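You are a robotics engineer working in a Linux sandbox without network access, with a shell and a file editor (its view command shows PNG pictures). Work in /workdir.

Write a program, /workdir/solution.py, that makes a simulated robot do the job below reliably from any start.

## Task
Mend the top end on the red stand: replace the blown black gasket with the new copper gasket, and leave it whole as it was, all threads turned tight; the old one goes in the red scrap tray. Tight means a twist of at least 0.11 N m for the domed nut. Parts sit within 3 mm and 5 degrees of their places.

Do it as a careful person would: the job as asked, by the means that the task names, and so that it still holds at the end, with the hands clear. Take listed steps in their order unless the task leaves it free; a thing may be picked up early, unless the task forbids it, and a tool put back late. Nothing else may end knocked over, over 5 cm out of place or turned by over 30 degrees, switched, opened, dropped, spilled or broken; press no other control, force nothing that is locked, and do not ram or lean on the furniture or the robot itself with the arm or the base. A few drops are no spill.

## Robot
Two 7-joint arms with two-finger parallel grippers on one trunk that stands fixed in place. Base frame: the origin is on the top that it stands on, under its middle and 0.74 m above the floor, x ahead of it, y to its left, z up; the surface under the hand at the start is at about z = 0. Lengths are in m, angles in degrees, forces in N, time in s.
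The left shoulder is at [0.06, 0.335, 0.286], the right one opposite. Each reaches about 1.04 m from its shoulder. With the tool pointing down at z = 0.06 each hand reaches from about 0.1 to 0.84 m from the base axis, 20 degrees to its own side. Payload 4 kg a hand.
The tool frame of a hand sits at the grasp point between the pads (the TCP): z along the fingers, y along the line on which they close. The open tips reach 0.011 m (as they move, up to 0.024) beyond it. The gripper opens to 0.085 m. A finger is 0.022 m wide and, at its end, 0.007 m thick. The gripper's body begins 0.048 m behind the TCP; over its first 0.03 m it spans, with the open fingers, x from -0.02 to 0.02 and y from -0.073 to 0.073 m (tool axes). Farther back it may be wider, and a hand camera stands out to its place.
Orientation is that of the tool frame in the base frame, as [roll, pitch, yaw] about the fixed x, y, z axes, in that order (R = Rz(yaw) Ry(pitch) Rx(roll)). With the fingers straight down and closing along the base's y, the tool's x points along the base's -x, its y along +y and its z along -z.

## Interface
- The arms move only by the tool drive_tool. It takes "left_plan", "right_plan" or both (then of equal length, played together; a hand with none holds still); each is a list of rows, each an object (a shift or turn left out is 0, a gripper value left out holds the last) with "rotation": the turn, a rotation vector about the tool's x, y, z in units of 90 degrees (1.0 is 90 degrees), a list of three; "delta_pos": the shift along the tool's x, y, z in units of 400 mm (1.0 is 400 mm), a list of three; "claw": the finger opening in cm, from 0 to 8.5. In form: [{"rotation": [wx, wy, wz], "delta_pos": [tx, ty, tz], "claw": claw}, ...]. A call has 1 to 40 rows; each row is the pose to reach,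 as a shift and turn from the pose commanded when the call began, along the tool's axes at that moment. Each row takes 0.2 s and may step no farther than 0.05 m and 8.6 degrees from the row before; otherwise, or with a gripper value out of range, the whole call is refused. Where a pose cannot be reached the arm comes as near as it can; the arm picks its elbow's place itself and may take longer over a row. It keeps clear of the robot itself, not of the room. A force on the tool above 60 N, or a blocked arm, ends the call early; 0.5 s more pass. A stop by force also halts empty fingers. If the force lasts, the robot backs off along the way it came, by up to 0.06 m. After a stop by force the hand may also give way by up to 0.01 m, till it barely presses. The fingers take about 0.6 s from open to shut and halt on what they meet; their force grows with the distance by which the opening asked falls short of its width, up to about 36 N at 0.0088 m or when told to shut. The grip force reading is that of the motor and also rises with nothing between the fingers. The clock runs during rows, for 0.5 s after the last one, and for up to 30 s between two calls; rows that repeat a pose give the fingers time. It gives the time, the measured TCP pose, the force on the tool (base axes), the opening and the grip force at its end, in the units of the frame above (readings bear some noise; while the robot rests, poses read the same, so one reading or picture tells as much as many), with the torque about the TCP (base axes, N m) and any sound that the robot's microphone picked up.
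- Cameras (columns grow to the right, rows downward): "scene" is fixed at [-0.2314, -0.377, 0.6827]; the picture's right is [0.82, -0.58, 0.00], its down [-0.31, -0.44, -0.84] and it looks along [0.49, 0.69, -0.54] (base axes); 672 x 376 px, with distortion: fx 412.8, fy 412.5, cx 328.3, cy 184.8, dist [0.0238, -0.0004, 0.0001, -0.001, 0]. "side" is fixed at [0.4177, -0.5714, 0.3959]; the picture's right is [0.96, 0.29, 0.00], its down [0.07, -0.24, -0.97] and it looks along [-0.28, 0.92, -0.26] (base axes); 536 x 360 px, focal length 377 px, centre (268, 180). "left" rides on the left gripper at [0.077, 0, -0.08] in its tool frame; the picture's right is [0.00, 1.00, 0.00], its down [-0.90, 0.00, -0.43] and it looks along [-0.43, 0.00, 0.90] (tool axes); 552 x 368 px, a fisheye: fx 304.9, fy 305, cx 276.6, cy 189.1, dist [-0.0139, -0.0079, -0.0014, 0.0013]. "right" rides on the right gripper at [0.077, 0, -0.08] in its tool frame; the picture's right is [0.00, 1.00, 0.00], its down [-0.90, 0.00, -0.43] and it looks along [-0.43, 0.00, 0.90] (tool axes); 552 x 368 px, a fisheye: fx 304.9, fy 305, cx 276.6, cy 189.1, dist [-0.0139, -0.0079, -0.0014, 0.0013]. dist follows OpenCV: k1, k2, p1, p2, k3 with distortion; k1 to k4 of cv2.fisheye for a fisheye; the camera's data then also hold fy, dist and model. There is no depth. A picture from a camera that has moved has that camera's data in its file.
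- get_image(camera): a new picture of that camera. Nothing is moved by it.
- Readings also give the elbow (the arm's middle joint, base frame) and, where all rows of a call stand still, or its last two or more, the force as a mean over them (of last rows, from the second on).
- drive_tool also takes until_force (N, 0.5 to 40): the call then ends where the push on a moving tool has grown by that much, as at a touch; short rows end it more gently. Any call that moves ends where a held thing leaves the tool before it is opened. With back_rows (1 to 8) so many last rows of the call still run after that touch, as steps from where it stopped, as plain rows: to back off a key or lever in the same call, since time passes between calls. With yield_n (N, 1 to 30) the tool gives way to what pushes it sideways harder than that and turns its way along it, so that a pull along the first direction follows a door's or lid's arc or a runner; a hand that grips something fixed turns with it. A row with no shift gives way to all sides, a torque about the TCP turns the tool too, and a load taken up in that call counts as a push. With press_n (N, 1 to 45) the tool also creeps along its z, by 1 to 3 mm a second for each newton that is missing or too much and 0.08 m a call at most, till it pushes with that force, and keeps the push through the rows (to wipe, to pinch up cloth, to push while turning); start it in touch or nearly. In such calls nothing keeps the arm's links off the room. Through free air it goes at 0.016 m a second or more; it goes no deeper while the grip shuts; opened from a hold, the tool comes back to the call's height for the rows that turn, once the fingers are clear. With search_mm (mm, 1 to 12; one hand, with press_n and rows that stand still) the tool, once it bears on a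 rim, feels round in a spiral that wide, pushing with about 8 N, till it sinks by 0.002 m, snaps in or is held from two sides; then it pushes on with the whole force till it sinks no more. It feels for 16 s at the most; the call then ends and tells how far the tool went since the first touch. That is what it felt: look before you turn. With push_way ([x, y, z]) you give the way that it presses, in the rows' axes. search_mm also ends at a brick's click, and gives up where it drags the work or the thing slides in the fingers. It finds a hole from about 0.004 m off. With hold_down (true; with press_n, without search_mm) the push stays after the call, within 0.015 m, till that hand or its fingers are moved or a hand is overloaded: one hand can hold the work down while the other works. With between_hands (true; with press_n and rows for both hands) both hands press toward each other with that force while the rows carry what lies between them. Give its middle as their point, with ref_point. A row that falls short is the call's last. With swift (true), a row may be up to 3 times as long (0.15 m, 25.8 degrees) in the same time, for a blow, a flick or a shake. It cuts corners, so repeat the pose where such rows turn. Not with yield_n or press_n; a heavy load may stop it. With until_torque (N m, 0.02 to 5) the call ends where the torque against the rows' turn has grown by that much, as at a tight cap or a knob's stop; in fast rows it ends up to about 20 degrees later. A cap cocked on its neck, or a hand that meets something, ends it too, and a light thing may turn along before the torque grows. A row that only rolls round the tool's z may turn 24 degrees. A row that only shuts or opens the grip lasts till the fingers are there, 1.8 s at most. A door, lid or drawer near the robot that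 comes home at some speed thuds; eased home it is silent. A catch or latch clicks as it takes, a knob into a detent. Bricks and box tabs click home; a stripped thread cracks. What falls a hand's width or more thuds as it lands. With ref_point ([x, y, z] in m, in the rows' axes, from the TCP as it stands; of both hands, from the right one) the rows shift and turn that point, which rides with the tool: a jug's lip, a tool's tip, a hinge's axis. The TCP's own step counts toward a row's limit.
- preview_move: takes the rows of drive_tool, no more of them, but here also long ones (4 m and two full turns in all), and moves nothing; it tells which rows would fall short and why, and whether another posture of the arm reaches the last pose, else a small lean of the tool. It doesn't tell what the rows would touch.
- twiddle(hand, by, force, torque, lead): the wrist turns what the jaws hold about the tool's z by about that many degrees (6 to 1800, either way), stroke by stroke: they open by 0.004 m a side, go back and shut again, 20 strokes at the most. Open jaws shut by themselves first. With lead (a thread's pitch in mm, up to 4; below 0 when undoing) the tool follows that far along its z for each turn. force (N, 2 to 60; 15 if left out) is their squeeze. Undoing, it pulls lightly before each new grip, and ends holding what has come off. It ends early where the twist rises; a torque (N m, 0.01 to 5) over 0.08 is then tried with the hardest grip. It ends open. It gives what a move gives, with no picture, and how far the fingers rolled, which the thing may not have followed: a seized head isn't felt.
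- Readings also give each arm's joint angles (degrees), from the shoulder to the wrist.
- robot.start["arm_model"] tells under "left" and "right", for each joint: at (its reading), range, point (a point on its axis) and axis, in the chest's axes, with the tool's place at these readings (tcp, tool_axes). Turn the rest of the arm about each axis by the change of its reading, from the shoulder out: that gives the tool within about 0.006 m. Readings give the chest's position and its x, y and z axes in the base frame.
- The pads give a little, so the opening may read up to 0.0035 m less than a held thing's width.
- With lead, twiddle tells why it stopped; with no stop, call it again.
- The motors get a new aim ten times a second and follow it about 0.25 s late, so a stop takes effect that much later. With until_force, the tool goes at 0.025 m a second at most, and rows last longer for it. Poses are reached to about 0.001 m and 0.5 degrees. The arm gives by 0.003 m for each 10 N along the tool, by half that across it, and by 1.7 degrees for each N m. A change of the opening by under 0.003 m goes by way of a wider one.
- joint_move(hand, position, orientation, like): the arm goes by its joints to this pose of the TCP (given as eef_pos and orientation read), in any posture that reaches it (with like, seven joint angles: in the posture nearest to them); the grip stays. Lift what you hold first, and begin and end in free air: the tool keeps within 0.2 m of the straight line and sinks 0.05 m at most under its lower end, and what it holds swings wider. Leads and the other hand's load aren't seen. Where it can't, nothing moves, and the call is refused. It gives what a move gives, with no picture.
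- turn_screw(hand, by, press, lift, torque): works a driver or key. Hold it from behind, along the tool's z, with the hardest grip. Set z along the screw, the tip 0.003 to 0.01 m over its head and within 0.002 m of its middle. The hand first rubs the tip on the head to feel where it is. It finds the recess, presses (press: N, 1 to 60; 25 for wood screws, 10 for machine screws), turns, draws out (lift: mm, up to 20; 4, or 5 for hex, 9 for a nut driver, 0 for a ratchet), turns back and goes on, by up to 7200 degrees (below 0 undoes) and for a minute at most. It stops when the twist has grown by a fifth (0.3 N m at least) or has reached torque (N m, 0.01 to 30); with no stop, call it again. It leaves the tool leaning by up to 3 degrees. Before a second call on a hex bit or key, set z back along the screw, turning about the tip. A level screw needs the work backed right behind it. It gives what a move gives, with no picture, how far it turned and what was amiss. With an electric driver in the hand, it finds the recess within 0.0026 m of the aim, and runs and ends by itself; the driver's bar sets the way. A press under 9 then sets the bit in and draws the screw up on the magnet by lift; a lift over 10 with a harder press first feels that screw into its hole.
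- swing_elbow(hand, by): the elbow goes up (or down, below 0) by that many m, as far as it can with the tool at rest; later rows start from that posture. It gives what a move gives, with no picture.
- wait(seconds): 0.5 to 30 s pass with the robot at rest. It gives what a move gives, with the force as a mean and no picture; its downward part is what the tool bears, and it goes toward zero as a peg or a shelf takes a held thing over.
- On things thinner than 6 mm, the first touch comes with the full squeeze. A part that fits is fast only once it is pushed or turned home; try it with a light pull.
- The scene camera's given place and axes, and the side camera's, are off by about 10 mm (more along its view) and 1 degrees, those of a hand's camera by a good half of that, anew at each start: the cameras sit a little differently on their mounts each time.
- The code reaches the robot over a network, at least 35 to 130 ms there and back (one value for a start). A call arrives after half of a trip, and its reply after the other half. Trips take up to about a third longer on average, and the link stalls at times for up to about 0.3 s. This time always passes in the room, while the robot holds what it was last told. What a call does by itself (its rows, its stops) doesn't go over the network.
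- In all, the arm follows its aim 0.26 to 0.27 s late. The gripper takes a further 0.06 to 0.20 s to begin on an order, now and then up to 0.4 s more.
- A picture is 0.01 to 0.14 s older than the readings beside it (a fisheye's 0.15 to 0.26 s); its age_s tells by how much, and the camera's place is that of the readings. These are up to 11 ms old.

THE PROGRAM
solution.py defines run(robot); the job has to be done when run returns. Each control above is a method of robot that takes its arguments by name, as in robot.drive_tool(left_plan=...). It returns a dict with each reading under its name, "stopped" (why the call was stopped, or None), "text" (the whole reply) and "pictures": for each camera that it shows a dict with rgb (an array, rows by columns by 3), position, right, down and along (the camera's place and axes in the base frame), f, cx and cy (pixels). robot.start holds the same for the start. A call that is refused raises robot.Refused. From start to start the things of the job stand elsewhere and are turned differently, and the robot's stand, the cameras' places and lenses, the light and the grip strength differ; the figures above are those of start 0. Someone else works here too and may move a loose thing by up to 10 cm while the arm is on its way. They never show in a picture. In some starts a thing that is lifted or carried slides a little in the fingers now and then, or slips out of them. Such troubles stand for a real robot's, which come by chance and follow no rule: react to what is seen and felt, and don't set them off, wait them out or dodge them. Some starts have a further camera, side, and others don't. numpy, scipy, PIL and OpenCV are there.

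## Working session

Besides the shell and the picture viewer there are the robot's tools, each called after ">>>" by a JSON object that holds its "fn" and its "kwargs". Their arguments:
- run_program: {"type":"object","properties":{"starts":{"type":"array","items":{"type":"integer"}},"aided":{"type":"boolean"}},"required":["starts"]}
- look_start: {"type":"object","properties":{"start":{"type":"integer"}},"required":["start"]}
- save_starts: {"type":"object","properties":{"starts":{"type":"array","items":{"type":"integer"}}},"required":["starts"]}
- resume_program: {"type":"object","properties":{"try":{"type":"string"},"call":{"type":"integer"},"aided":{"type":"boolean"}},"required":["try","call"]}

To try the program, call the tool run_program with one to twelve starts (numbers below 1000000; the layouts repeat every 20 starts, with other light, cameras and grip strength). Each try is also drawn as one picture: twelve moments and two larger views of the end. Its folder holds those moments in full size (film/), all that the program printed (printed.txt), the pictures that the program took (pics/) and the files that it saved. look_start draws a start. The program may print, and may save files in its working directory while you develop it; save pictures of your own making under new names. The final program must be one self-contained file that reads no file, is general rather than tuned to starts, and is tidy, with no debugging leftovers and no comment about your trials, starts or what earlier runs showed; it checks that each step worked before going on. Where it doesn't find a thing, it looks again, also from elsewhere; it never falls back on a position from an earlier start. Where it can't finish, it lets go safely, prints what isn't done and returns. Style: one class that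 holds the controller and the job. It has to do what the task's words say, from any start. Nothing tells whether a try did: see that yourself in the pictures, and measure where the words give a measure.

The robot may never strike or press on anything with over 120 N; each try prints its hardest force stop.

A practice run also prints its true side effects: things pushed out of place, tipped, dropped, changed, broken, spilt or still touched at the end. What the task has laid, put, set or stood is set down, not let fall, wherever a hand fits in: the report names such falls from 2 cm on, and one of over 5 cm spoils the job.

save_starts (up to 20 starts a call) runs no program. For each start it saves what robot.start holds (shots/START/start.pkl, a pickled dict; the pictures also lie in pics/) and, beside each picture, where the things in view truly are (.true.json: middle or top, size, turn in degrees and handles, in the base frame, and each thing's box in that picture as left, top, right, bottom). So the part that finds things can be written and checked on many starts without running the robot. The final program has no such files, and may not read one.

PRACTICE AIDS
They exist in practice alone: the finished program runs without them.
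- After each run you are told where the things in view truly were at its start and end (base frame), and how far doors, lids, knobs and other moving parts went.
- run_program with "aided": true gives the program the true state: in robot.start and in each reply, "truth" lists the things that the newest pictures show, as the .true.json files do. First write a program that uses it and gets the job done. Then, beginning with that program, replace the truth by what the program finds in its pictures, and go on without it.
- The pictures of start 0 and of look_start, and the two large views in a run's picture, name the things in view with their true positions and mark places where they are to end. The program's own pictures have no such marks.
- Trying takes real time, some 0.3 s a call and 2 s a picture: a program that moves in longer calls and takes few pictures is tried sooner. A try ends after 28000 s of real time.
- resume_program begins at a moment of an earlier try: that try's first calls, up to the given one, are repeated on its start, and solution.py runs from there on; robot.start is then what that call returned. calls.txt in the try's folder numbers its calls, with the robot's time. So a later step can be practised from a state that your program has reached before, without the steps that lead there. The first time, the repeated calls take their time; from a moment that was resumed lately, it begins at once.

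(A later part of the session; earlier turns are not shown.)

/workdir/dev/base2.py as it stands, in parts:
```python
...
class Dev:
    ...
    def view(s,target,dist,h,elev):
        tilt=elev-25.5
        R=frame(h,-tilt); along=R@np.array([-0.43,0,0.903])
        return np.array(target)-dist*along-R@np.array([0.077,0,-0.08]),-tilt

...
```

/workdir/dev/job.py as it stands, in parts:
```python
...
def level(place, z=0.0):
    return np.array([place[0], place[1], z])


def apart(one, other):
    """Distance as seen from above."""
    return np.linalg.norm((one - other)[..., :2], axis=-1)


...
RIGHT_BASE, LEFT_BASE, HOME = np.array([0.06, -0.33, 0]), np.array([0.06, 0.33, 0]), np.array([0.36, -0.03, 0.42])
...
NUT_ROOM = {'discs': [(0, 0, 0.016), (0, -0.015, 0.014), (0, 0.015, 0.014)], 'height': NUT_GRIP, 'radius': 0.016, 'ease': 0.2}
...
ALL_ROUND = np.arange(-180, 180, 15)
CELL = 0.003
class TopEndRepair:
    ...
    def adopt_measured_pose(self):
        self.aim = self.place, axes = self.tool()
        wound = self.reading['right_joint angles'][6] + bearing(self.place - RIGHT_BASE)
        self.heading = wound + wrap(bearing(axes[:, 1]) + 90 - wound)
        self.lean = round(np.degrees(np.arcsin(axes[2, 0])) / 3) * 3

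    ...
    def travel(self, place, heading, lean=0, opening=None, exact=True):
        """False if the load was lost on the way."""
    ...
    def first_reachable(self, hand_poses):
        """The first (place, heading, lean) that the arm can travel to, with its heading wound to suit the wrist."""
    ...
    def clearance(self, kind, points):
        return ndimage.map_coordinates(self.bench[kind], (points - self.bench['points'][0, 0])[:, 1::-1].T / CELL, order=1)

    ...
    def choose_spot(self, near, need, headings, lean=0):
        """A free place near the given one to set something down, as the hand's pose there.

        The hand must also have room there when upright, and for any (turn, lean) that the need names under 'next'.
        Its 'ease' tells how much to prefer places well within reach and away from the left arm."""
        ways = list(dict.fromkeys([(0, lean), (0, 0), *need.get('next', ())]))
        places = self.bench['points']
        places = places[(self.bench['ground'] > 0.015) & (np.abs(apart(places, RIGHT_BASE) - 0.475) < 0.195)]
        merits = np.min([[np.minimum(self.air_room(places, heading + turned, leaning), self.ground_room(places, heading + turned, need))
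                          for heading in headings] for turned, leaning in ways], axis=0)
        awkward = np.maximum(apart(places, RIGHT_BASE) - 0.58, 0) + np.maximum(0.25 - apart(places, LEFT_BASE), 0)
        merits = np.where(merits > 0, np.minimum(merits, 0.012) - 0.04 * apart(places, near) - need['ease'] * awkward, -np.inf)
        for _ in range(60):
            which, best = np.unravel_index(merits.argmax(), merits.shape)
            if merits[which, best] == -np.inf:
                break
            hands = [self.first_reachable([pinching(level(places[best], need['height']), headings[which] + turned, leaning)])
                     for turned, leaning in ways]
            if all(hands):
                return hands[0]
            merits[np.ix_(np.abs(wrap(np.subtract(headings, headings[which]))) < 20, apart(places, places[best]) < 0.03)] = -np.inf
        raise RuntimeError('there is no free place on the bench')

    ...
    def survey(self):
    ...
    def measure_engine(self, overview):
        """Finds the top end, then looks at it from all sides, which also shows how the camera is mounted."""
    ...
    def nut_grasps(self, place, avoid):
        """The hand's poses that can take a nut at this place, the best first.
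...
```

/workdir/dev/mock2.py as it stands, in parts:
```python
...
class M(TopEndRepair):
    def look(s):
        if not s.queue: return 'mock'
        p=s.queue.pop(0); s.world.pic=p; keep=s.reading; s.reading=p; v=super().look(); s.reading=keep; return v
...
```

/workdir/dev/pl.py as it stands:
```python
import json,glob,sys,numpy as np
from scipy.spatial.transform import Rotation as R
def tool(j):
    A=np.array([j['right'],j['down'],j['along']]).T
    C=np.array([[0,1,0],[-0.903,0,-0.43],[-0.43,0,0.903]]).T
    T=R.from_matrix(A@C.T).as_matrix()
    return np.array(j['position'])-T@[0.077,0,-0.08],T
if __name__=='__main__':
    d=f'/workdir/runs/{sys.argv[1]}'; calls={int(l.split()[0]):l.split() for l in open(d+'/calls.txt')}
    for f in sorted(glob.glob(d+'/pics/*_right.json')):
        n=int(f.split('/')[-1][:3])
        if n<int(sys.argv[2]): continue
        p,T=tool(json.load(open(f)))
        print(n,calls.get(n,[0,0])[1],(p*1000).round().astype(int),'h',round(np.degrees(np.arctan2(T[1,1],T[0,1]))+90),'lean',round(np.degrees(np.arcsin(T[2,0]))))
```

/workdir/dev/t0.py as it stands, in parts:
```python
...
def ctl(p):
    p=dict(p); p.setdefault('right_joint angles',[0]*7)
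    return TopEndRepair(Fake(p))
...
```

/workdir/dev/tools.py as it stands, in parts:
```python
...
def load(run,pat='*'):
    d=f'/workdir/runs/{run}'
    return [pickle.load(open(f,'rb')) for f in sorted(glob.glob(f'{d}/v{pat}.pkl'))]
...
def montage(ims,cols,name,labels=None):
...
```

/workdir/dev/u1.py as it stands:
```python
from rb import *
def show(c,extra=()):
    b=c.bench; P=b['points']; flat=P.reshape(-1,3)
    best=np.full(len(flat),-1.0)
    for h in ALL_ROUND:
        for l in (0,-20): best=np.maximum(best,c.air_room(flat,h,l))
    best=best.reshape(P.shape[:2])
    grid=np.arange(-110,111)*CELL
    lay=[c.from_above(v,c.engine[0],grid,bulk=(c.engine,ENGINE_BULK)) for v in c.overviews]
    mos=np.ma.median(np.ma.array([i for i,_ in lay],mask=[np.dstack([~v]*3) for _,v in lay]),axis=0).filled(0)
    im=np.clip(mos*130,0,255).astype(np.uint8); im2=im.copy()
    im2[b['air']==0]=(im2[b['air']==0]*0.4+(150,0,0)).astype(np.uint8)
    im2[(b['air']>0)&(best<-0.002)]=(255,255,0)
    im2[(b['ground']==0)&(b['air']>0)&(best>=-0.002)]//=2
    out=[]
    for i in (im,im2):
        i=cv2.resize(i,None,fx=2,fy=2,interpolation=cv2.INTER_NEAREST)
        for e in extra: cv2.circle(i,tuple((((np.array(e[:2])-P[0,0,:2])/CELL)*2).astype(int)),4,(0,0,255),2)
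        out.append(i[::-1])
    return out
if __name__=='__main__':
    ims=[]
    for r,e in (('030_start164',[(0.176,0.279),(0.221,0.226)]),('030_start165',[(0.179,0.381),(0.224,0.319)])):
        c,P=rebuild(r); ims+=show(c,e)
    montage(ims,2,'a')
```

```bash
cd /workdir/dev; timeout 250 python mock2.py 1 17,900 2>&1 | cut -c1-200 | tail -14; cat > u4.py <<'E'
from u1 import *
from multiprocessing import Pool
def relog(d):
    P=[pickle.load(open(f,'rb')) for f in sorted(glob.glob(d+'/v*.pkl'))[:6]]; c=ctl(P[0]); it=iter(P[1:6])
    def look_from(hands):
        p=next(it); c.robot.p=c.reading=p; c.adopt_measured_pose(); return c.look()
    c.look_from=look_from; c.stow_left_arm=lambda s:None
    assert c.measure_engine(view(c,P[0])); del c.look_from, c.stow_left_arm
    return c
def work(k):
    cv2.setNumThreads(1)
    d=[d for d in sorted(glob.glob('/workdir/runs/02[239]_*')) if int(d.split('start')[1])%20==k][-1]
    c=relog(d); sp=[]
    for nut in c.nuts:
        h=c.choose_spot(c.engine[0]+4*(nut['stud']-c.engine[0]),NUT_ROOM,ALL_ROUND); c.taken[nut['name']]=level(h[0]),0.016; sp.append(h[0])
    im=np.ascontiguousarray(show(c,sp+[c.taken['head'][0]])[1]); print(k,(c.engine[0]*1000).round(),[(x[:2]*1000).round().tolist() for x in sp],flush=True)
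    return cv2.resize(im,(300,300),interpolation=cv2.INTER_AREA)
if __name__=='__main__':
    with Pool(2) as p: ims=p.map(work,range(20),1)
    montage(ims,5,'a',list(range(20)))
E
OMP_NUM_THREADS=1 OPENBLAS_NUM_THREADS=1 timeout 320 python u4.py
```

```text
nut 1 is tight: 0.42 N m
nut 2 is tight: 0.42 N m
nut 3 is tight: 0.42 N m
nut 4 is tight: 0.42 N m
The top end is mended.
1 848 270 300 [('nut drop', np.float64(0.0)), ('nut drop', np.float64(0.0)), ('nut drop', np.float64(0.0)), ('nut drop', np.float64(0.0)), ('head', np.float64(0.0)), ('old gasket', np.float64(0.0)), (
nut 1 is tight: 0.42 N m
nut 2 is tight: 0.42 N m
nut 3 is tight: 0.42 N m
nut 4 is tight: 0.42 N m
The top end is mended.
17 855 271 300 [('nut drop', np.float64(0.0)), ('nut drop', np.float64(0.0)), ('nut drop', np.float64(0.0)), ('nut drop', np.float64(0.0)), ('head', np.float64(0.0)), ('old gasket', np.float64(0.0)), 
0 [186. 205.   0.] [[279.0, 112.0], [-81.0, 124.0], [384.0, 142.0], [-111.0, 163.0]]
1 [286. 105.   0.] [[397.0, 27.0], [286.0, 225.0], [394.0, 144.0], [172.0, -12.0]]
2 [185. 206.   0.] [[281.0, -22.0], [-79.0, 122.0], [296.0, 227.0], [-112.0, 161.0]]
3 [286. 104.   0.] [[382.0, -103.0], [286.0, 224.0], [394.0, 143.0], [169.0, -13.0]]
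4 [186. 105.   0.] [[390.0, -48.0], [-78.0, 120.0], [300.0, 186.0], [-114.0, 156.0]]
5 [186. 205.   0.] [[282.0, -50.0], [-78.0, 121.0], [396.0, 157.0], [-114.0, 157.0]]
6 [185. 154.   0.] [[392.0, -56.0], [-79.0, 121.0], [449.0, -62.0], [-115.0, 157.0]]
7 [286. 205.   0.] [[382.0, -47.0], [169.0, 103.0], [160.0, 58.0], [118.0, 85.0]]
8 [185. 254.   0.] [[374.0, 17.0], [-79.0, 122.0], [281.0, -7.0], [-112.0, 161.0]]
9 [285. 104.   0.] [[384.0, -67.0], [285.0, 224.0], [393.0, 170.0], [168.0, -13.0]]
10 [285. 105.   0.] [[387.0, -6.0], [288.0, 225.0], [393.0, 144.0], [168.0, -12.0]]
11 [285. 154.   0.] [[381.0, 52.0], [171.0, 103.0], [441.0, 67.0], [168.0, 37.0]]
12 [185. 105.   0.] [[380.0, 39.0], [-76.0, 120.0], [383.0, 168.0], [-115.0, 150.0]]
13 [285. 106.   0.] [[381.0, 22.0], [288.0, 226.0], [393.0, 145.0], [168.0, -11.0]]
14 [184. 105.   0.] [[280.0, -108.0], [292.0, 171.0], [337.0, 165.0], [283.0, -153.0]]
15 [186. 105.   0.] [[282.0, -108.0], [-78.0, 120.0], [303.0, 177.0], [294.0, 114.0]]
16 [235. 205.   0.] [[340.0, 121.0], [118.0, 85.0], [433.0, 1.0], [88.0, 121.0]]
17 [186. 105.   0.] [[282.0, -6.0], [-78.0, 120.0], [351.0, 21.0], [345.0, -21.0]]
18 [184. 105.   0.] [[280.0, 21.0], [-77.0, 120.0], [295.0, 186.0], [-116.0, 150.0]]
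19 [236. 105.   0.] [[332.0, 3.0], [128.0, 99.0], [275.0, 225.0], [125.0, -57.0]]
```

View /workdir/pics/a.png

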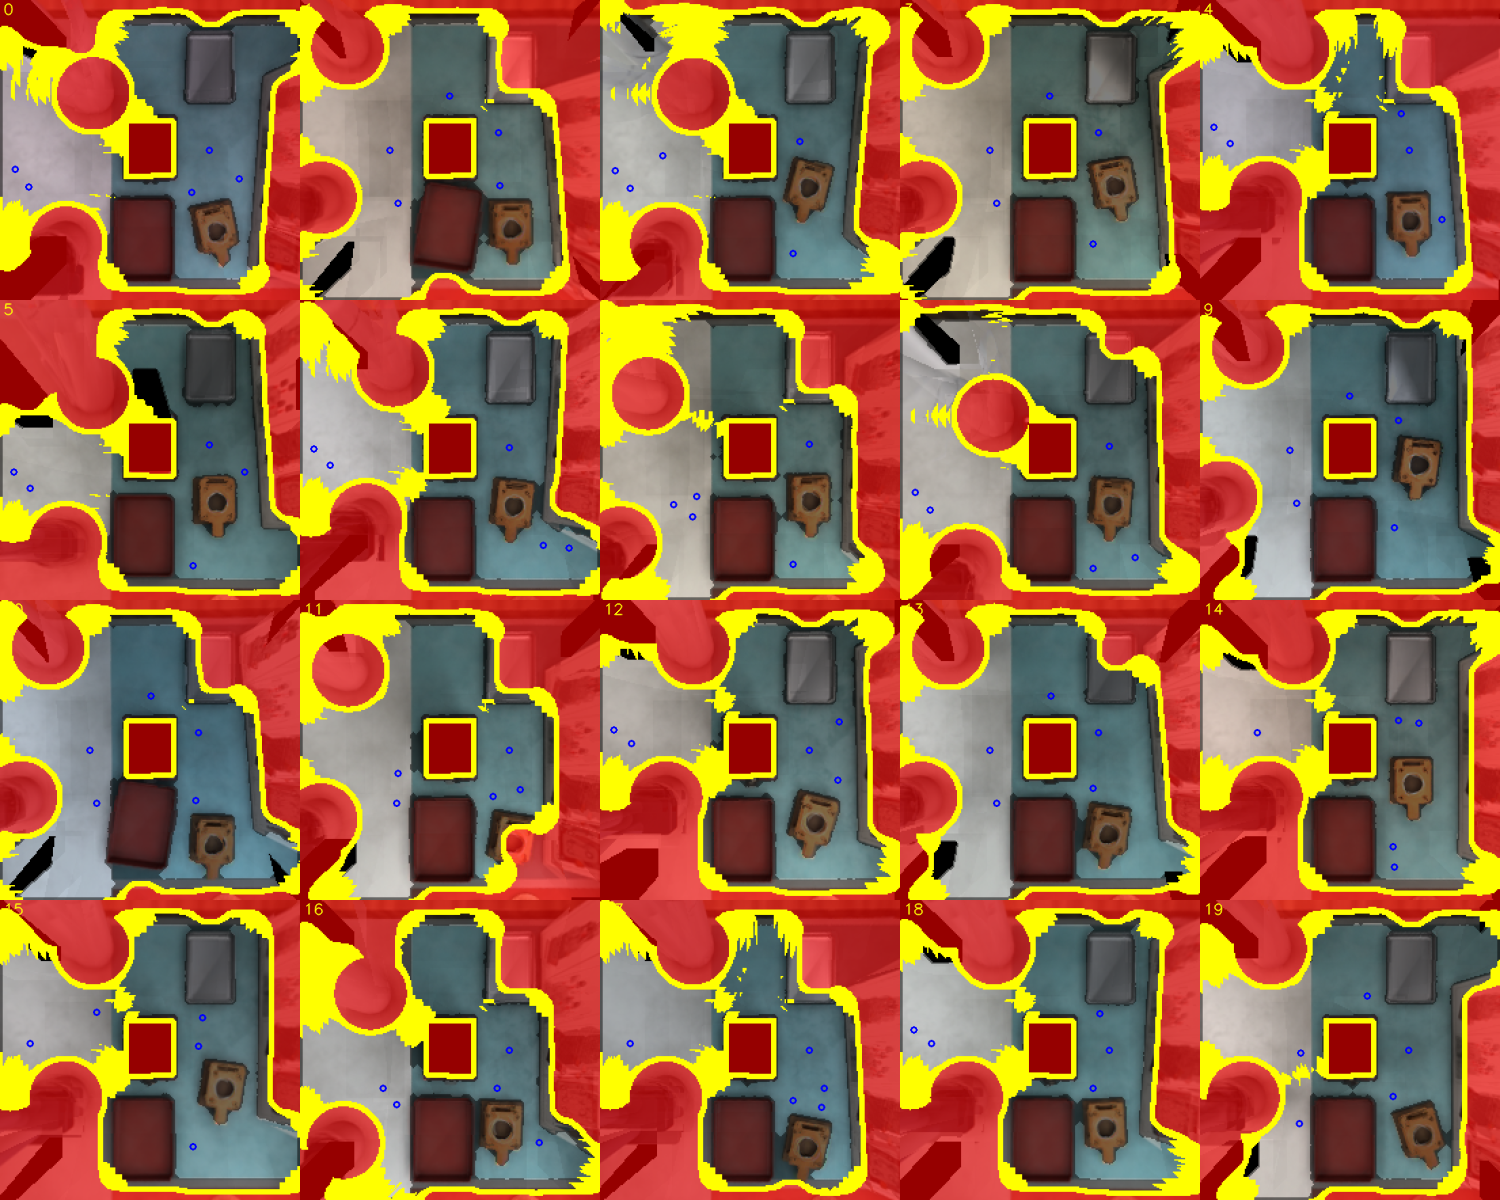

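```bash
cd /workdir/dev; cat > x10.py <<'E'

def run(robot):
    import pickle
    c = TopEndRepair(robot); c.survey(); out = []
    c.travel(np.array([0.3, 0.05, 0.3]), 90)
    for x in np.arange(-0.04, 0.56, 0.033):
        for y in np.arange(-0.2, 0.47, 0.033):
            p = np.array([x, y, 0])
            if np.abs(p - c.engine[0]).max() > 0.3 or c.clearance('ground', p[None])[0] < 0.011 or apart(p, RIGHT_BASE) > 0.79: continue
            G = [g for g in c.nut_grasps(p, []) if g[1] % 30 == 0]; hand = None
            for k, g in enumerate(G):
                hand = c.first_reachable([g])
                if hand: break
            out.append((p, len(G), k if hand else None, hand))
    pickle.dump((out, c.engine, c.bench), open('cover.pkl', 'wb'))
    print(len(out), sum(o[3] is not None for o in out), sum(o[1] == 0 for o in out))
E
cat job.py x10.py > ../solution.py
```

```text
(no output)
```

>>> {"fn": "run_program", "kwargs": {"starts": [1,2,4,6,7,8], "aided": false}}

```text
start 1: the program ran to its end; ended at 66 s after 253 calls; force stops 0; side effects: none; picture: runs/033_start1/film.png
truly, at the start (base frame, m): new copper gasket middle [0.415, -0.07, 0.021], turned -90.0 degrees; finned cylinder head middle [0.284, 0.109, 0.129], turned -90.0 degrees; camshaft middle [0.285, 0.115, 0.151], turned -90.0 degrees; rocker carrier middle [0.285, 0.105, 0.162], turned -90.0 degrees; domed nut middle [0.261, 0.134, 0.182], turned -90.0 degrees; domed nut middle [0.309, 0.134, 0.182], turned -90.0 degrees; domed nut middle [0.261, 0.076, 0.182], turned -90.0 degrees; domed nut middle [0.309, 0.076, 0.182], turned -90.0 degrees; blown black gasket middle [0.285, 0.095, 0.097], turned -90.0 degrees; scrap tray top [0.281, -0.058, 0.004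], turned -99.0 degrees; top end leaflet middle [0.596, 0.035, 0.133], turned -86.0 degrees
truly, at the end (base frame, m): new copper gasket middle [0.415, -0.07, 0.021], turned -90.0 degrees; finned cylinder head middle [0.284, 0.109, 0.129], turned -90.0 degrees; camshaft middle [0.285, 0.115, 0.151], turned -90.0 degrees; rocker carrier middle [0.285, 0.105, 0.162], turned -90.0 degrees; domed nut middle [0.261, 0.134, 0.182], turned -90.0 degrees; domed nut middle [0.309, 0.134, 0.182], turned -90.0 degrees; domed nut middle [0.261, 0.076, 0.182], turned -90.0 degrees; domed nut middle [0.309, 0.076, 0.182], turned -90.0 degrees; blown black gasket middle [0.285, 0.095, 0.097], turned -90.0 degrees; scrap tray top [0.281, -0.058, 0.004], turned -99.0 degrees; red scrap tray middle [0.281, -0.058, 0.012], turned -99.0 degrees; wooden gasket rest middle [0.415, -0.055, 0.01], turned -90.0 degrees; top end leaflet middle [0.596, 0.035, 0.133], turned -86.0 degrees; steel parts pan middle [0.415, 0.28, 0.008], turned -90.0 degrees; beige shorts middle [0.137, 0.611, 0.028], its own corners (two of the hem, then the upper outer ends) [[0.063, 0.603, 0.001], [0.153, 0.704, 0.002], [0.103, 0.661, 0.023], [0.237, 0.65, 0.001]], the middle of its top edge [0.199, 0.665, 0.017], 20% lying open; long steel sleeve middle [0.275, -0.255, 0.02], turned -90.0 degrees
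137 132 1

start 2: the program ran to its end; ended at 57 s after 295 calls; force stops 0; side effects: none; picture: runs/033_start2/film.png
truly, at the start (base frame, m): new copper gasket middle [0.308, 0.114, 0.021], turned -104.0 degrees; finned cylinder head middle [0.184, 0.208, 0.129], turned -90.0 degrees; camshaft middle [0.185, 0.215, 0.151], turned -90.0 degrees; rocker carrier middle [0.185, 0.205, 0.162], turned -90.0 degrees; domed nut middle [0.161, 0.234, 0.182], turned -90.0 degrees; domed nut middle [0.209, 0.234, 0.182], turned -90.0 degrees; domed nut middle [0.161, 0.176, 0.182], turned -90.0 degrees; domed nut middle [0.209, 0.176, 0.182], turned -90.0 degrees; blown black gasket middle [0.185, 0.195, 0.097], turned -90.0 degrees; scrap tray top [0.172, 0.015, 0.004], turned -90.0 degrees; top end leaflet middle [0.503, 0.215, 0.133], turned -95.0 degrees; wooden gasket rest middle [0.312, 0.129, 0.01], turned -104.0 degrees; ramp plate middle [0.35, -0.15, 0.007], turned -90.0 degrees; steel parts pan middle [0.315, 0.38, 0.008], turned -90.0 degrees
truly, at the end (base frame, m): new copper gasket middle [0.308, 0.114, 0.021], turned -104.0 degrees; finned cylinder head middle [0.184, 0.208, 0.129], turned -90.0 degrees; camshaft middle [0.185, 0.215, 0.151], turned -90.0 degrees; rocker carrier middle [0.185, 0.205, 0.162], turned -90.0 degrees; domed nut middle [0.161, 0.234, 0.182], turned -90.0 degrees; domed nut middle [0.209, 0.234, 0.182], turned -90.0 degrees; domed nut middle [0.161, 0.176, 0.182], turned -90.0 degrees; domed nut middle [0.209, 0.176, 0.182], turned -90.0 degrees; blown black gasket middle [0.185, 0.195, 0.097], turned -90.0 degrees; scrap tray top [0.172, 0.015, 0.004], turned -90.0 degrees; wooden gasket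 rest middle [0.312, 0.129, 0.01], turned -104.0 degrees; red scrap tray middle [0.172, 0.015, 0.012], turned -90.0 degrees; top end leaflet middle [0.503, 0.215, 0.133], turned -95.0 degrees; black starter ratchet middle [0.25, -0.15, 0.005], turned -90.0 degrees; ramp plate middle [0.35, -0.15, 0.007], turned -90.0 degrees; long steel sleeve middle [0.175, -0.155, 0.02], turned -90.0 degrees
97 78 4

start 4: the program ran to its end; ended at 58 s after 143 calls; force stops 0; side effects: none; picture: runs/033_start4/film.png
truly, at the start (base frame, m): new copper gasket middle [0.313, -0.055, 0.021], turned -88.0 degrees; finned cylinder head middle [0.184, 0.109, 0.129], turned -90.0 degrees; camshaft middle [0.185, 0.115, 0.151], turned -90.0 degrees; rocker carrier middle [0.185, 0.105, 0.162], turned -90.0 degrees; domed nut middle [0.161, 0.134, 0.182], turned -90.0 degrees; domed nut middle [0.209, 0.134, 0.182], turned -90.0 degrees; domed nut middle [0.161, 0.076, 0.182], turned -90.0 degrees; domed nut middle [0.209, 0.076, 0.182], turned -90.0 degrees; blown black gasket middle [0.185, 0.095, 0.097], turned -90.0 degrees; scrap tray top [0.172, -0.085, 0.004], turned -90.0 degrees; top end leaflet middle [0.501, 0.054, 0.133], turned -85.0 degrees; wooden gasket rest middle [0.313, -0.039, 0.01], turned -88.0 degrees; ramp plate middle [0.35, -0.25, 0.007], turned -90.0 degrees; red scrap tray middle [0.172, -0.085, 0.012], turned -90.0 degrees; black starter ratchet middle [0.25, -0.25, 0.005], turned -90.0 degrees; steel parts pan middle [0.315, 0.28, 0.008], turned -90.0 degrees
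truly, at the end (base frame, m): new copper gasket middle [0.313, -0.055, 0.021], turned -88.0 degrees; finned cylinder head middle [0.184, 0.109, 0.129], turned -90.0 degrees; camshaft middle [0.185, 0.115, 0.151], turned -90.0 degrees; rocker carrier middle [0.185, 0.105, 0.162], turned -90.0 degrees; domed nut middle [0.161, 0.134, 0.182], turned -90.0 degrees; domed nut middle [0.209, 0.134, 0.182], turned -90.0 degrees; domed nut middle [0.161, 0.076, 0.182], turned -90.0 degrees; domed nut middle [0.209, 0.076, 0.182], turned -90.0 degrees; blown black gasket middle [0.185, 0.095, 0.097], turned -90.0 degrees; scrap tray top [0.172, -0.085, 0.004], turned -90.0 degrees; top end leaflet middle [0.501, 0.054, 0.133], turned -85.0 degrees; wooden gasket rest middle [0.313, -0.039, 0.01], turned -88.0 degrees; red scrap tray middle [0.172, -0.085, 0.012], turned -90.0 degrees; steel parts pan middle [0.315, 0.28, 0.008], turned -90.0 degrees; beige shorts middle [0.037, 0.611, 0.028], its own corners (two of the hem, then the upper outer ends) [[-0.037, 0.603, 0.001], [0.053, 0.704, 0.002], [0.003, 0.661, 0.023], [0.137, 0.65, 0.001]], the middle of its top edge [0.099, 0.665, 0.017], 20% lying open; black starter ratchet middle [0.25, -0.25, 0.005], turned -90.0 degrees
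91 84 4

start 6: the program ran to its end; ended at 64 s after 177 calls; force stops 0; side effects: none; picture: runs/033_start6/film.png
truly, at the start (base frame, m): new copper gasket middle [0.318, 0.024, 0.021], turned -97.0 degrees; finned cylinder head middle [0.184, 0.159, 0.129], turned -90.0 degrees; camshaft middle [0.185, 0.165, 0.151], turned -90.0 degrees; rocker carrier middle [0.185, 0.155, 0.162], turned -90.0 degrees; domed nut middle [0.161, 0.184, 0.182], turned -90.0 degrees; domed nut middle [0.209, 0.184, 0.182], turned -90.0 degrees; domed nut middle [0.161, 0.126, 0.182], turned -90.0 degrees; domed nut middle [0.209, 0.126, 0.182], turned -90.0 degrees; blown black gasket middle [0.185, 0.145, 0.097], turned -90.0 degrees; scrap tray top [0.172, -0.035, 0.004], turned -90.0 degrees; top end leaflet middle [0.496, 0.204, 0.133], turned -94.0 degrees; wooden gasket rest middle [0.32, 0.04, 0.01], turned -97.0 degrees; steel parts pan middle [0.315, 0.33, 0.008], turned -90.0 degrees
truly, at the end (base frame, m): new copper gasket middle [0.318, 0.024, 0.021], turned -97.0 degrees; finned cylinder head middle [0.184, 0.159, 0.129], turned -90.0 degrees; camshaft middle [0.185, 0.165, 0.151], turned -90.0 degrees; rocker carrier middle [0.185, 0.155, 0.162], turned -90.0 degrees; domed nut middle [0.161, 0.184, 0.182], turned -90.0 degrees; domed nut middle [0.209, 0.184, 0.182], turned -90.0 degrees; domed nut middle [0.161, 0.126, 0.182], turned -90.0 degrees; domed nut middle [0.209, 0.126, 0.182], turned -90.0 degrees; blown black gasket middle [0.185, 0.145, 0.097], turned -90.0 degrees; scrap tray top [0.172, -0.035, 0.004], turned -90.0 degrees; wooden gasket rest middle [0.32, 0.04, 0.01], turned -97.0 degrees; top end leaflet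 middle [0.496, 0.204, 0.133], turned -94.0 degrees; red scrap tray middle [0.172, -0.035, 0.012], turned -90.0 degrees; beige shorts middle [0.037, 0.661, 0.028], its own corners (two of the hem, then the upper outer ends) [[-0.037, 0.653, 0.001], [0.053, 0.754, 0.002], [0.003, 0.711, 0.023], [0.137, 0.7, 0.001]], the middle of its top edge [0.099, 0.715, 0.017], 20% lying open; black starter ratchet middle [0.25, -0.2, 0.005], turned -90.0 degrees; ramp plate middle [0.35, -0.2, 0.007], turned -90.0 degrees
96 86 5

start 7: the program ran to its end; ended at 70 s after 396 calls; force stops 0; side effects: none; picture: runs/033_start7/film.png
truly, at the start (base frame, m): new copper gasket middle [0.412, 0.085, 0.021], turned -90.0 degrees; finned cylinder head middle [0.284, 0.208, 0.129], turned -90.0 degrees; camshaft middle [0.285, 0.215, 0.151], turned -90.0 degrees; rocker carrier middle [0.285, 0.205, 0.162], turned -90.0 degrees; domed nut middle [0.261, 0.234, 0.182], turned -90.0 degrees; domed nut middle [0.309, 0.234, 0.182], turned -90.0 degrees; domed nut middle [0.261, 0.176, 0.182], turned -90.0 degrees; domed nut middle [0.309, 0.176, 0.182], turned -90.0 degrees; blown black gasket middle [0.285, 0.195, 0.097], turned -90.0 degrees; scrap tray top [0.272, 0.015, 0.004], turned -90.0 degrees; top end leaflet middle [0.585, 0.192, 0.133], turned -91.0 degrees; wooden gasket rest middle [0.412, 0.1, 0.01], turned -90.0 degrees; red scrap tray middle [0.272, 0.015, 0.012], turned -90.0 degrees; steel parts pan middle [0.415, 0.38, 0.008], turned -90.0 degrees; ramp plate middle [0.45, -0.15, 0.007], turned -90.0 degrees; folded grey shorts middle [0.442, 0.711, 0.024], turned 1.0 degrees
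truly, at the end (base frame, m): new copper gasket middle [0.412, 0.085, 0.021], turned -90.0 degrees; finned cylinder head middle [0.284, 0.208, 0.129], turned -90.0 degrees; camshaft middle [0.285, 0.215, 0.151], turned -90.0 degrees; rocker carrier middle [0.285, 0.205, 0.162], turned -90.0 degrees; domed nut middle [0.261, 0.234, 0.182], turned -90.0 degrees; domed nut middle [0.309, 0.234, 0.182], turned -90.0 degrees; domed nut middle [0.261, 0.176, 0.182], turned -90.0 degrees; domed nut middle [0.309, 0.176, 0.182], turned -90.0 degrees; blown black gasket middle [0.285, 0.195, 0.097], turned -90.0 degrees; scrap tray top [0.272, 0.015, 0.004], turned -90.0 degrees; red scrap tray middle [0.272, 0.015, 0.012], turned -90.0 degrees; wooden gasket rest middle [0.412, 0.1, 0.01], turned -90.0 degrees; long steel sleeve middle [0.275, -0.155, 0.02], turned -90.0 degrees; black starter ratchet middle [0.35, -0.15, 0.005], turned -90.0 degrees; top end leaflet middle [0.585, 0.192, 0.133], turned -91.0 degrees; ramp plate middle [0.45, -0.15, 0.007], turned -90.0 degrees
118 100 5

start 8: the program ran to its end; ended at 71 s after 459 calls; force stops 0; side effects: none; picture: runs/033_start8/film.png
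truly, at the start (base frame, m): new copper gasket middle [0.315, 0.127, 0.021], turned -95.0 degrees; finned cylinder head middle [0.184, 0.259, 0.129], turned -90.0 degrees; camshaft middle [0.185, 0.265, 0.151], turned -90.0 degrees; rocker carrier middle [0.185, 0.255, 0.162], turned -90.0 degrees; domed nut middle [0.161, 0.284, 0.182], turned -90.0 degrees; domed nut middle [0.209, 0.284, 0.182], turned -90.0 degrees; domed nut middle [0.161, 0.226, 0.182], turned -90.0 degrees; domed nut middle [0.209, 0.226, 0.182], turned -90.0 degrees; blown black gasket middle [0.185, 0.245, 0.097], turned -90.0 degrees; scrap tray top [0.172, 0.065, 0.004], turned -90.0 degrees; top end leaflet middle [0.498, 0.257, 0.133], turned -89.0 degrees; steel parts pan middle [0.315, 0.43, 0.008], turned -90.0 degrees; ramp plate middle [0.35, -0.1, 0.007], turned -90.0 degrees; wooden gasket rest middle [0.317, 0.142, 0.01], turned -95.0 degrees
truly, at the end (base frame, m): new copper gasket middle [0.315, 0.127, 0.021], turned -95.0 degrees; finned cylinder head middle [0.184, 0.259, 0.129], turned -90.0 degrees; camshaft middle [0.185, 0.265, 0.151], turned -90.0 degrees; rocker carrier middle [0.185, 0.255, 0.162], turned -90.0 degrees; domed nut middle [0.161, 0.284, 0.182], turned -90.0 degrees; domed nut middle [0.209, 0.284, 0.182], turned -90.0 degrees; domed nut middle [0.161, 0.226, 0.182], turned -90.0 degrees; domed nut middle [0.209, 0.226, 0.182], turned -90.0 degrees; blown black gasket middle [0.185, 0.245, 0.097], turned -90.0 degrees; scrap tray top [0.172, 0.065, 0.004], turned -90.0 degrees; wooden gasket rest middle [0.317, 0.142, 0.01], turned -95.0 degrees; red scrap tray middle [0.172, 0.065, 0.012], turned -90.0 degrees; black starter ratchet middle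 [0.25, -0.1, 0.005], turned -90.0 degrees; ramp plate middle [0.35, -0.1, 0.007], turned -90.0 degrees; long steel sleeve middle [0.175, -0.105, 0.02], turned -90.0 degrees; top end leaflet middle [0.498, 0.257, 0.133], turned -89.0 degrees
91 72 1
```

```bash
cd /workdir/dev; cat > u5.py <<'E'
from rb import *
ims=[]
for s in (1,2,4,6,7,8):
    out,E,b=pickle.load(open(f'/workdir/runs/033_start{s}/cover.pkl','rb'))
    im=np.dstack([np.where(b['ground']>0,170,np.where(b['air']>0,110,np.where(b['solid']>0,60,0)))]*3).astype(np.uint8)
    im=cv2.resize(im,None,fx=2,fy=2,interpolation=cv2.INTER_NEAREST)
    for p,n,k,h in out:
        col=(255,0,255) if n==0 else (255,0,0) if h is None else {0:(0,130,0),-20:(0,0,255),20:(0,220,220)}[h[2]]
        cv2.circle(im,tuple((((p[:2]-b['points'][0,0,:2])/CELL)*2).astype(int)),6,col,-1 if not k else 2)
    ims.append(im[::-1])
montage(ims,3,'a',[1,2,4,6,7,8])
E
python u5.py
```

```text
(no output)
```

View /workdir/pics/a.png

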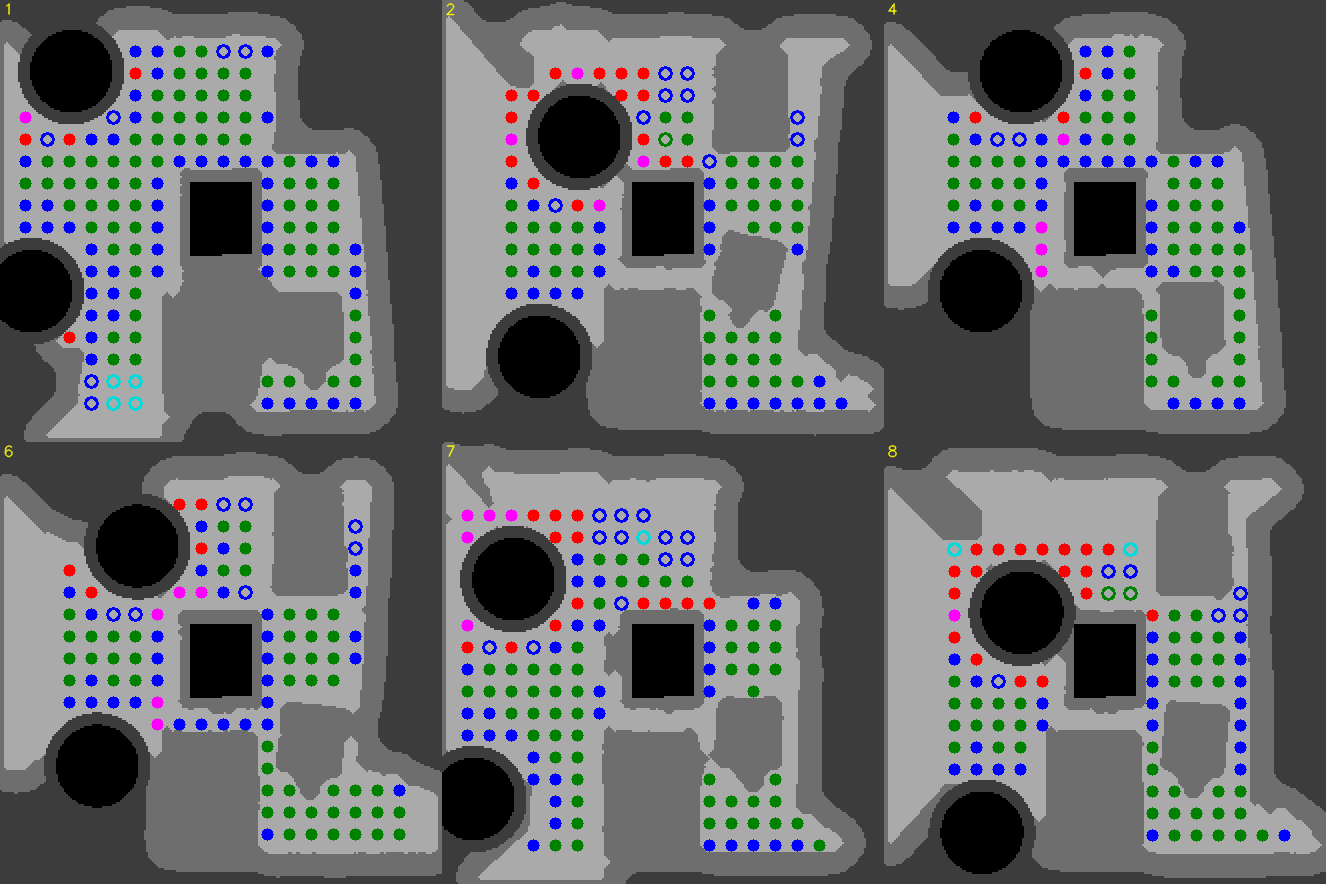

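```bash
cd /workdir/dev; python - <<'E'
s=open('job.py').read()
def rep(a,b):
    global s
    assert s.count(a)==1,(s.count(a),a)
    s=s.replace(a,b)
rep('''        awkward = np.maximum(apart(places, RIGHT_BASE) - 0.58, 0) + np.maximum(0.25 - apart(places, LEFT_BASE), 0)
''','''        awkward = np.maximum([apart(places, RIGHT_BASE) - 0.6, 0.25 - apart(places, LEFT_BASE), 0.16 - places[:, 0]], 0).sum(0)
''')
rep("Its 'ease' tells how much to prefer places well within reach and away from the left arm.","Its 'ease' tells how much to prefer places well within reach, away from the left arm and ahead of the trunk.")
open('job.py','w').write(s)
E
OMP_NUM_THREADS=1 OPENBLAS_NUM_THREADS=1 timeout 500 python u4.py
```

```text
0 [186. 205.   0.] [[279.0, 112.0], [366.0, 127.0], [396.0, 163.0], [264.0, -11.0]]
1 [286. 105.   0.] [[397.0, 27.0], [286.0, 225.0], [394.0, 165.0], [172.0, -12.0]]
2 [185. 206.   0.] [[281.0, -22.0], [296.0, 227.0], [350.0, 206.0], [326.0, -25.0]]
3 [286. 104.   0.] [[382.0, -103.0], [289.0, 224.0], [394.0, 167.0], [169.0, -13.0]]
4 [186. 105.   0.] [[390.0, -48.0], [297.0, 186.0], [351.0, 183.0], [384.0, 21.0]]
5 [186. 205.   0.] [[282.0, -50.0], [396.0, 157.0], [411.0, 13.0], [372.0, -50.0]]
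6 [185. 154.   0.] [[392.0, -56.0], [353.0, -104.0], [293.0, 238.0], [281.0, -107.0]]
7 [286. 205.   0.] [[382.0, -47.0], [169.0, 103.0], [160.0, 58.0], [160.0, 10.0]]
8 [185. 254.   0.] [[374.0, 17.0], [281.0, -7.0], [383.0, 98.0], [332.0, -10.0]]
9 [285. 104.   0.] [[384.0, -67.0], [288.0, 224.0], [393.0, 170.0], [168.0, -13.0]]
10 [285. 105.   0.] [[387.0, -6.0], [288.0, 225.0], [393.0, 165.0], [168.0, -12.0]]
11 [285. 154.   0.] [[381.0, 52.0], [171.0, 103.0], [441.0, 67.0], [168.0, 37.0]]
12 [185. 105.   0.] [[380.0, 39.0], [383.0, 168.0], [299.0, 186.0], [260.0, 3.0]]
13 [285. 106.   0.] [[381.0, 22.0], [288.0, 226.0], [393.0, 169.0], [168.0, -11.0]]
14 [184. 105.   0.] [[280.0, -108.0], [292.0, 171.0], [337.0, 165.0], [283.0, -153.0]]
15 [186. 105.   0.] [[282.0, -108.0], [294.0, 171.0], [339.0, 165.0], [294.0, 114.0]]
16 [235. 205.   0.] [[340.0, 121.0], [424.0, -2.0], [391.0, 124.0], [118.0, 85.0]]
17 [186. 105.   0.] [[282.0, -6.0], [333.0, 12.0], [300.0, 186.0], [372.0, -9.0]]
18 [184. 105.   0.] [[280.0, 21.0], [277.0, 186.0], [352.0, 180.0], [391.0, -129.0]]
19 [236. 105.   0.] [[332.0, 3.0], [275.0, 225.0], [422.0, 33.0], [323.0, -120.0]]
```

View /workdir/pics/a.png

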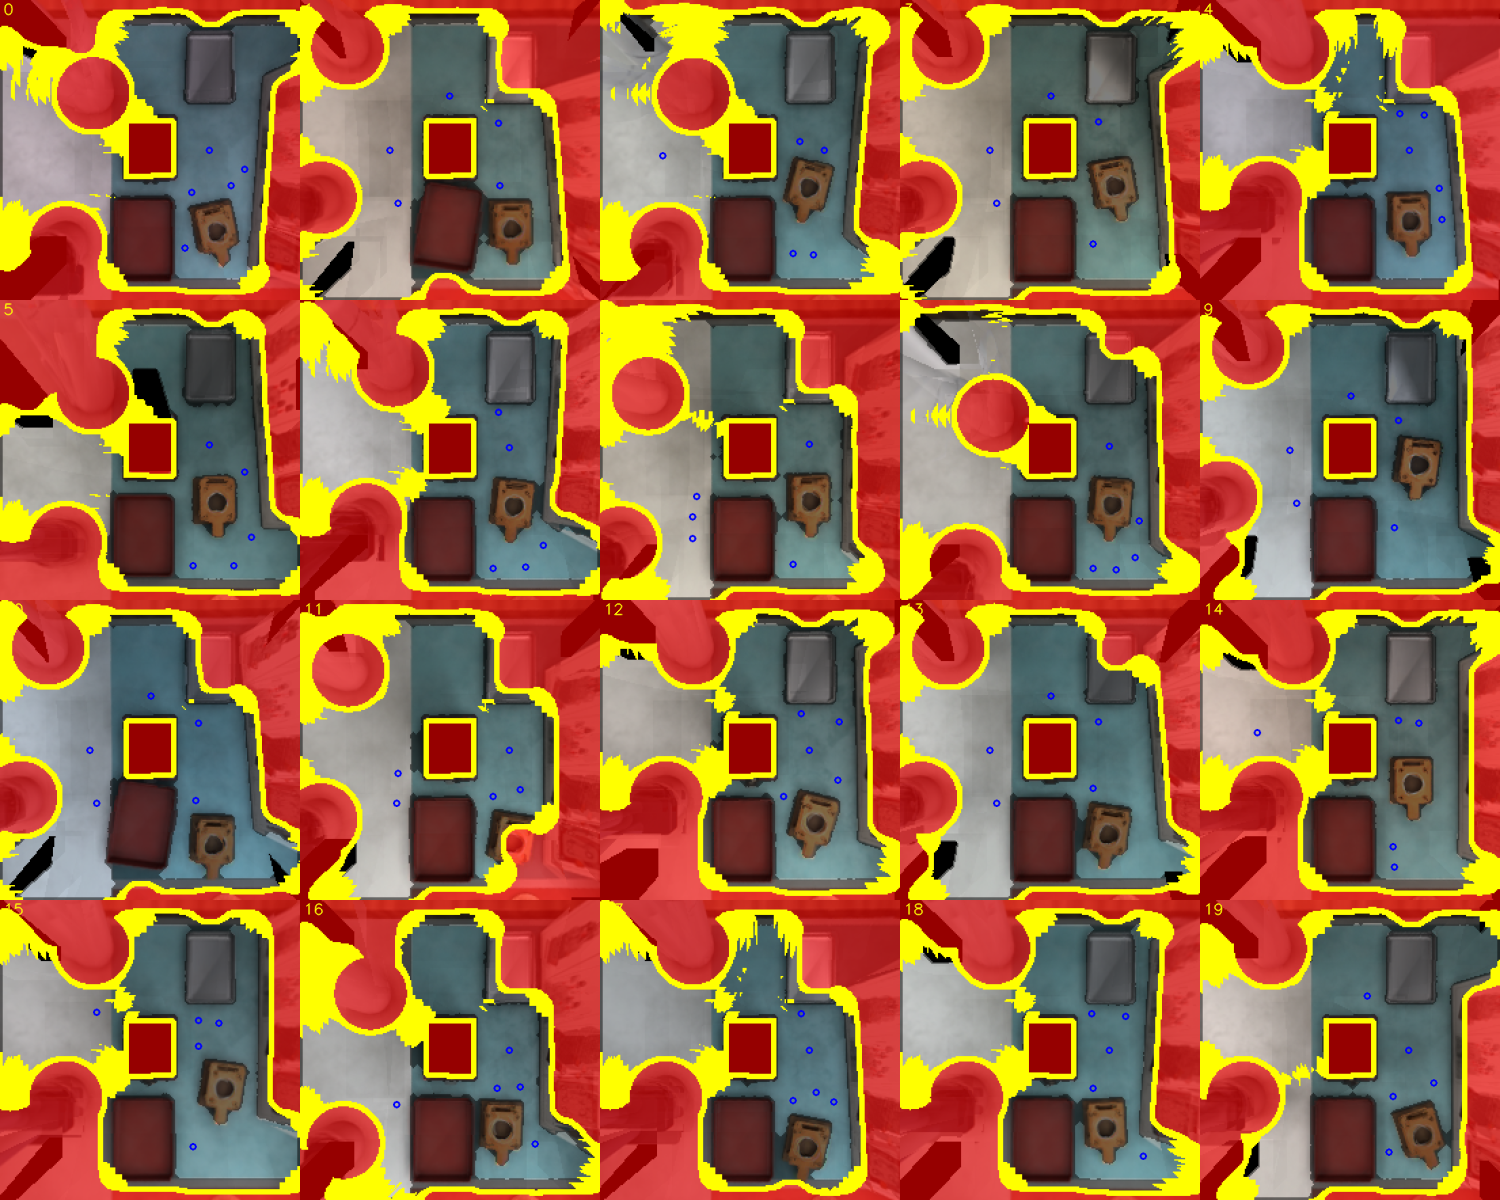

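```bash
cd /workdir/dev; ls; wc -l job.py; cat mk.sh; time python mock2.py 1 17,900 2>&1 | tail -20
```

```text
D.pkl
E12.pkl
M12.pkl
N14.pkl
N19.pkl
S.pkl
base.py
base2.py
base3.py
e1.py
e2.py
e3.py
e4.py
e5.py
e6.py
e7.py
e8.py
e9.py
eye.py
geo.py
job.py
job_v1.py
job_v2.py
job_v3.py
job_v4.py
job_v5.py
job_v6.py
job_v7.py
lg.sh
m0.npy
m1.npy
mk.sh
mock.py
mock2.py
models.py
ns.sh
p1.py
p10.py
p11.py
p12.py
p13.py
p14.py
p2.py
p3.py
p4.py
p5.py
p6.py
p7.py
p8.py
p9.py
pl.py
q1.py
q10.py
q11.py
q12.py
q13.py
q2.py
q3.py
q4.py
q5.py
q6.py
q7.py
q8.py
q9.py
rb.py
sh.sh
st31.pkl
st47.pkl
t0.py
t1.py
t10.py
t11.py
t12.py
t13.py
t14.py
t15.py
t16.py
t17.py
t18.py
t19.py
t2.py
t20.py
t21.py
t22.py
t23.py
t24.py
t25.py
t26.py
t27.py
t28.py
t29.py
t3.py
t30.py
t31.py
t32.py
t33.py
t34.py
t4.py
t40.py
t41.py
t42.py
t43.py
t44.py
t45.py
t46.py
t5.py
t6.py
t7.py
t8.py
t9.py
tail.py
tints.pkl
tools.py
u1.py
u2.py
u3.py
u4.py
u5.py
v1.py
x1.py
x10.py
x2.py
x3.py
x4.py
x5.py
x6.py
x7.py
x8.py
x9.py
1365 job.py
#!/bin/bash
cd /workdir/dev
{ cat job.py; echo; echo "TRACE = 'leave_gasket take_from_stud comes_off measure_engine measure_stroke unscrew park_nut find_nut fetch_nut start_nut run_down tighten approach take see_held spot see_nut still_stands recover_nut pinch_nut hover_over_nut lower_onto_studs set_down in_tray lay_in_tray put_down choose_spot $*'.split()"; cat tail.py; } > ../solution.py
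python -c "import ast;ast.parse(open('/workdir/solution.py').read())"
nut 1 is tight: 0.42 N m
nut 2 is tight: 0.42 N m
nut 3 is tight: 0.42 N m
nut 4 is tight: 0.42 N m
The top end is mended.
1 848 270 300 [('nut drop', np.float64(0.0)), ('nut drop', np.float64(0.0)), ('nut drop', np.float64(0.0)), ('nut drop', np.float64(0.0)), ('head', np.float64(0.0)), ('old gasket', np.float64(0.0)), ('new gasket', np.float64(0.0)), ('head', np.float64(0.0))] [-39, -39, -39, -39]
nut 1 is tight: 0.42 N m
nut 2 is tight: 0.42 N m
nut 3 is tight: 0.42 N m
nut 4 is tight: 0.42 N m
The top end is mended.
17 860 272 300 [('nut drop', np.float64(0.0)), ('nut drop', np.float64(0.0)), ('nut drop', np.float64(0.0)), ('nut drop', np.float64(0.0)), ('head', np.float64(0.0)), ('old gasket', np.float64(0.0)), ('new gasket', np.float64(0.0)), ('head', np.float64(0.0))] [-39, -39, -39, -39]
real	0m16.511s
user	0m17.072s
sys	0m0.298s
```

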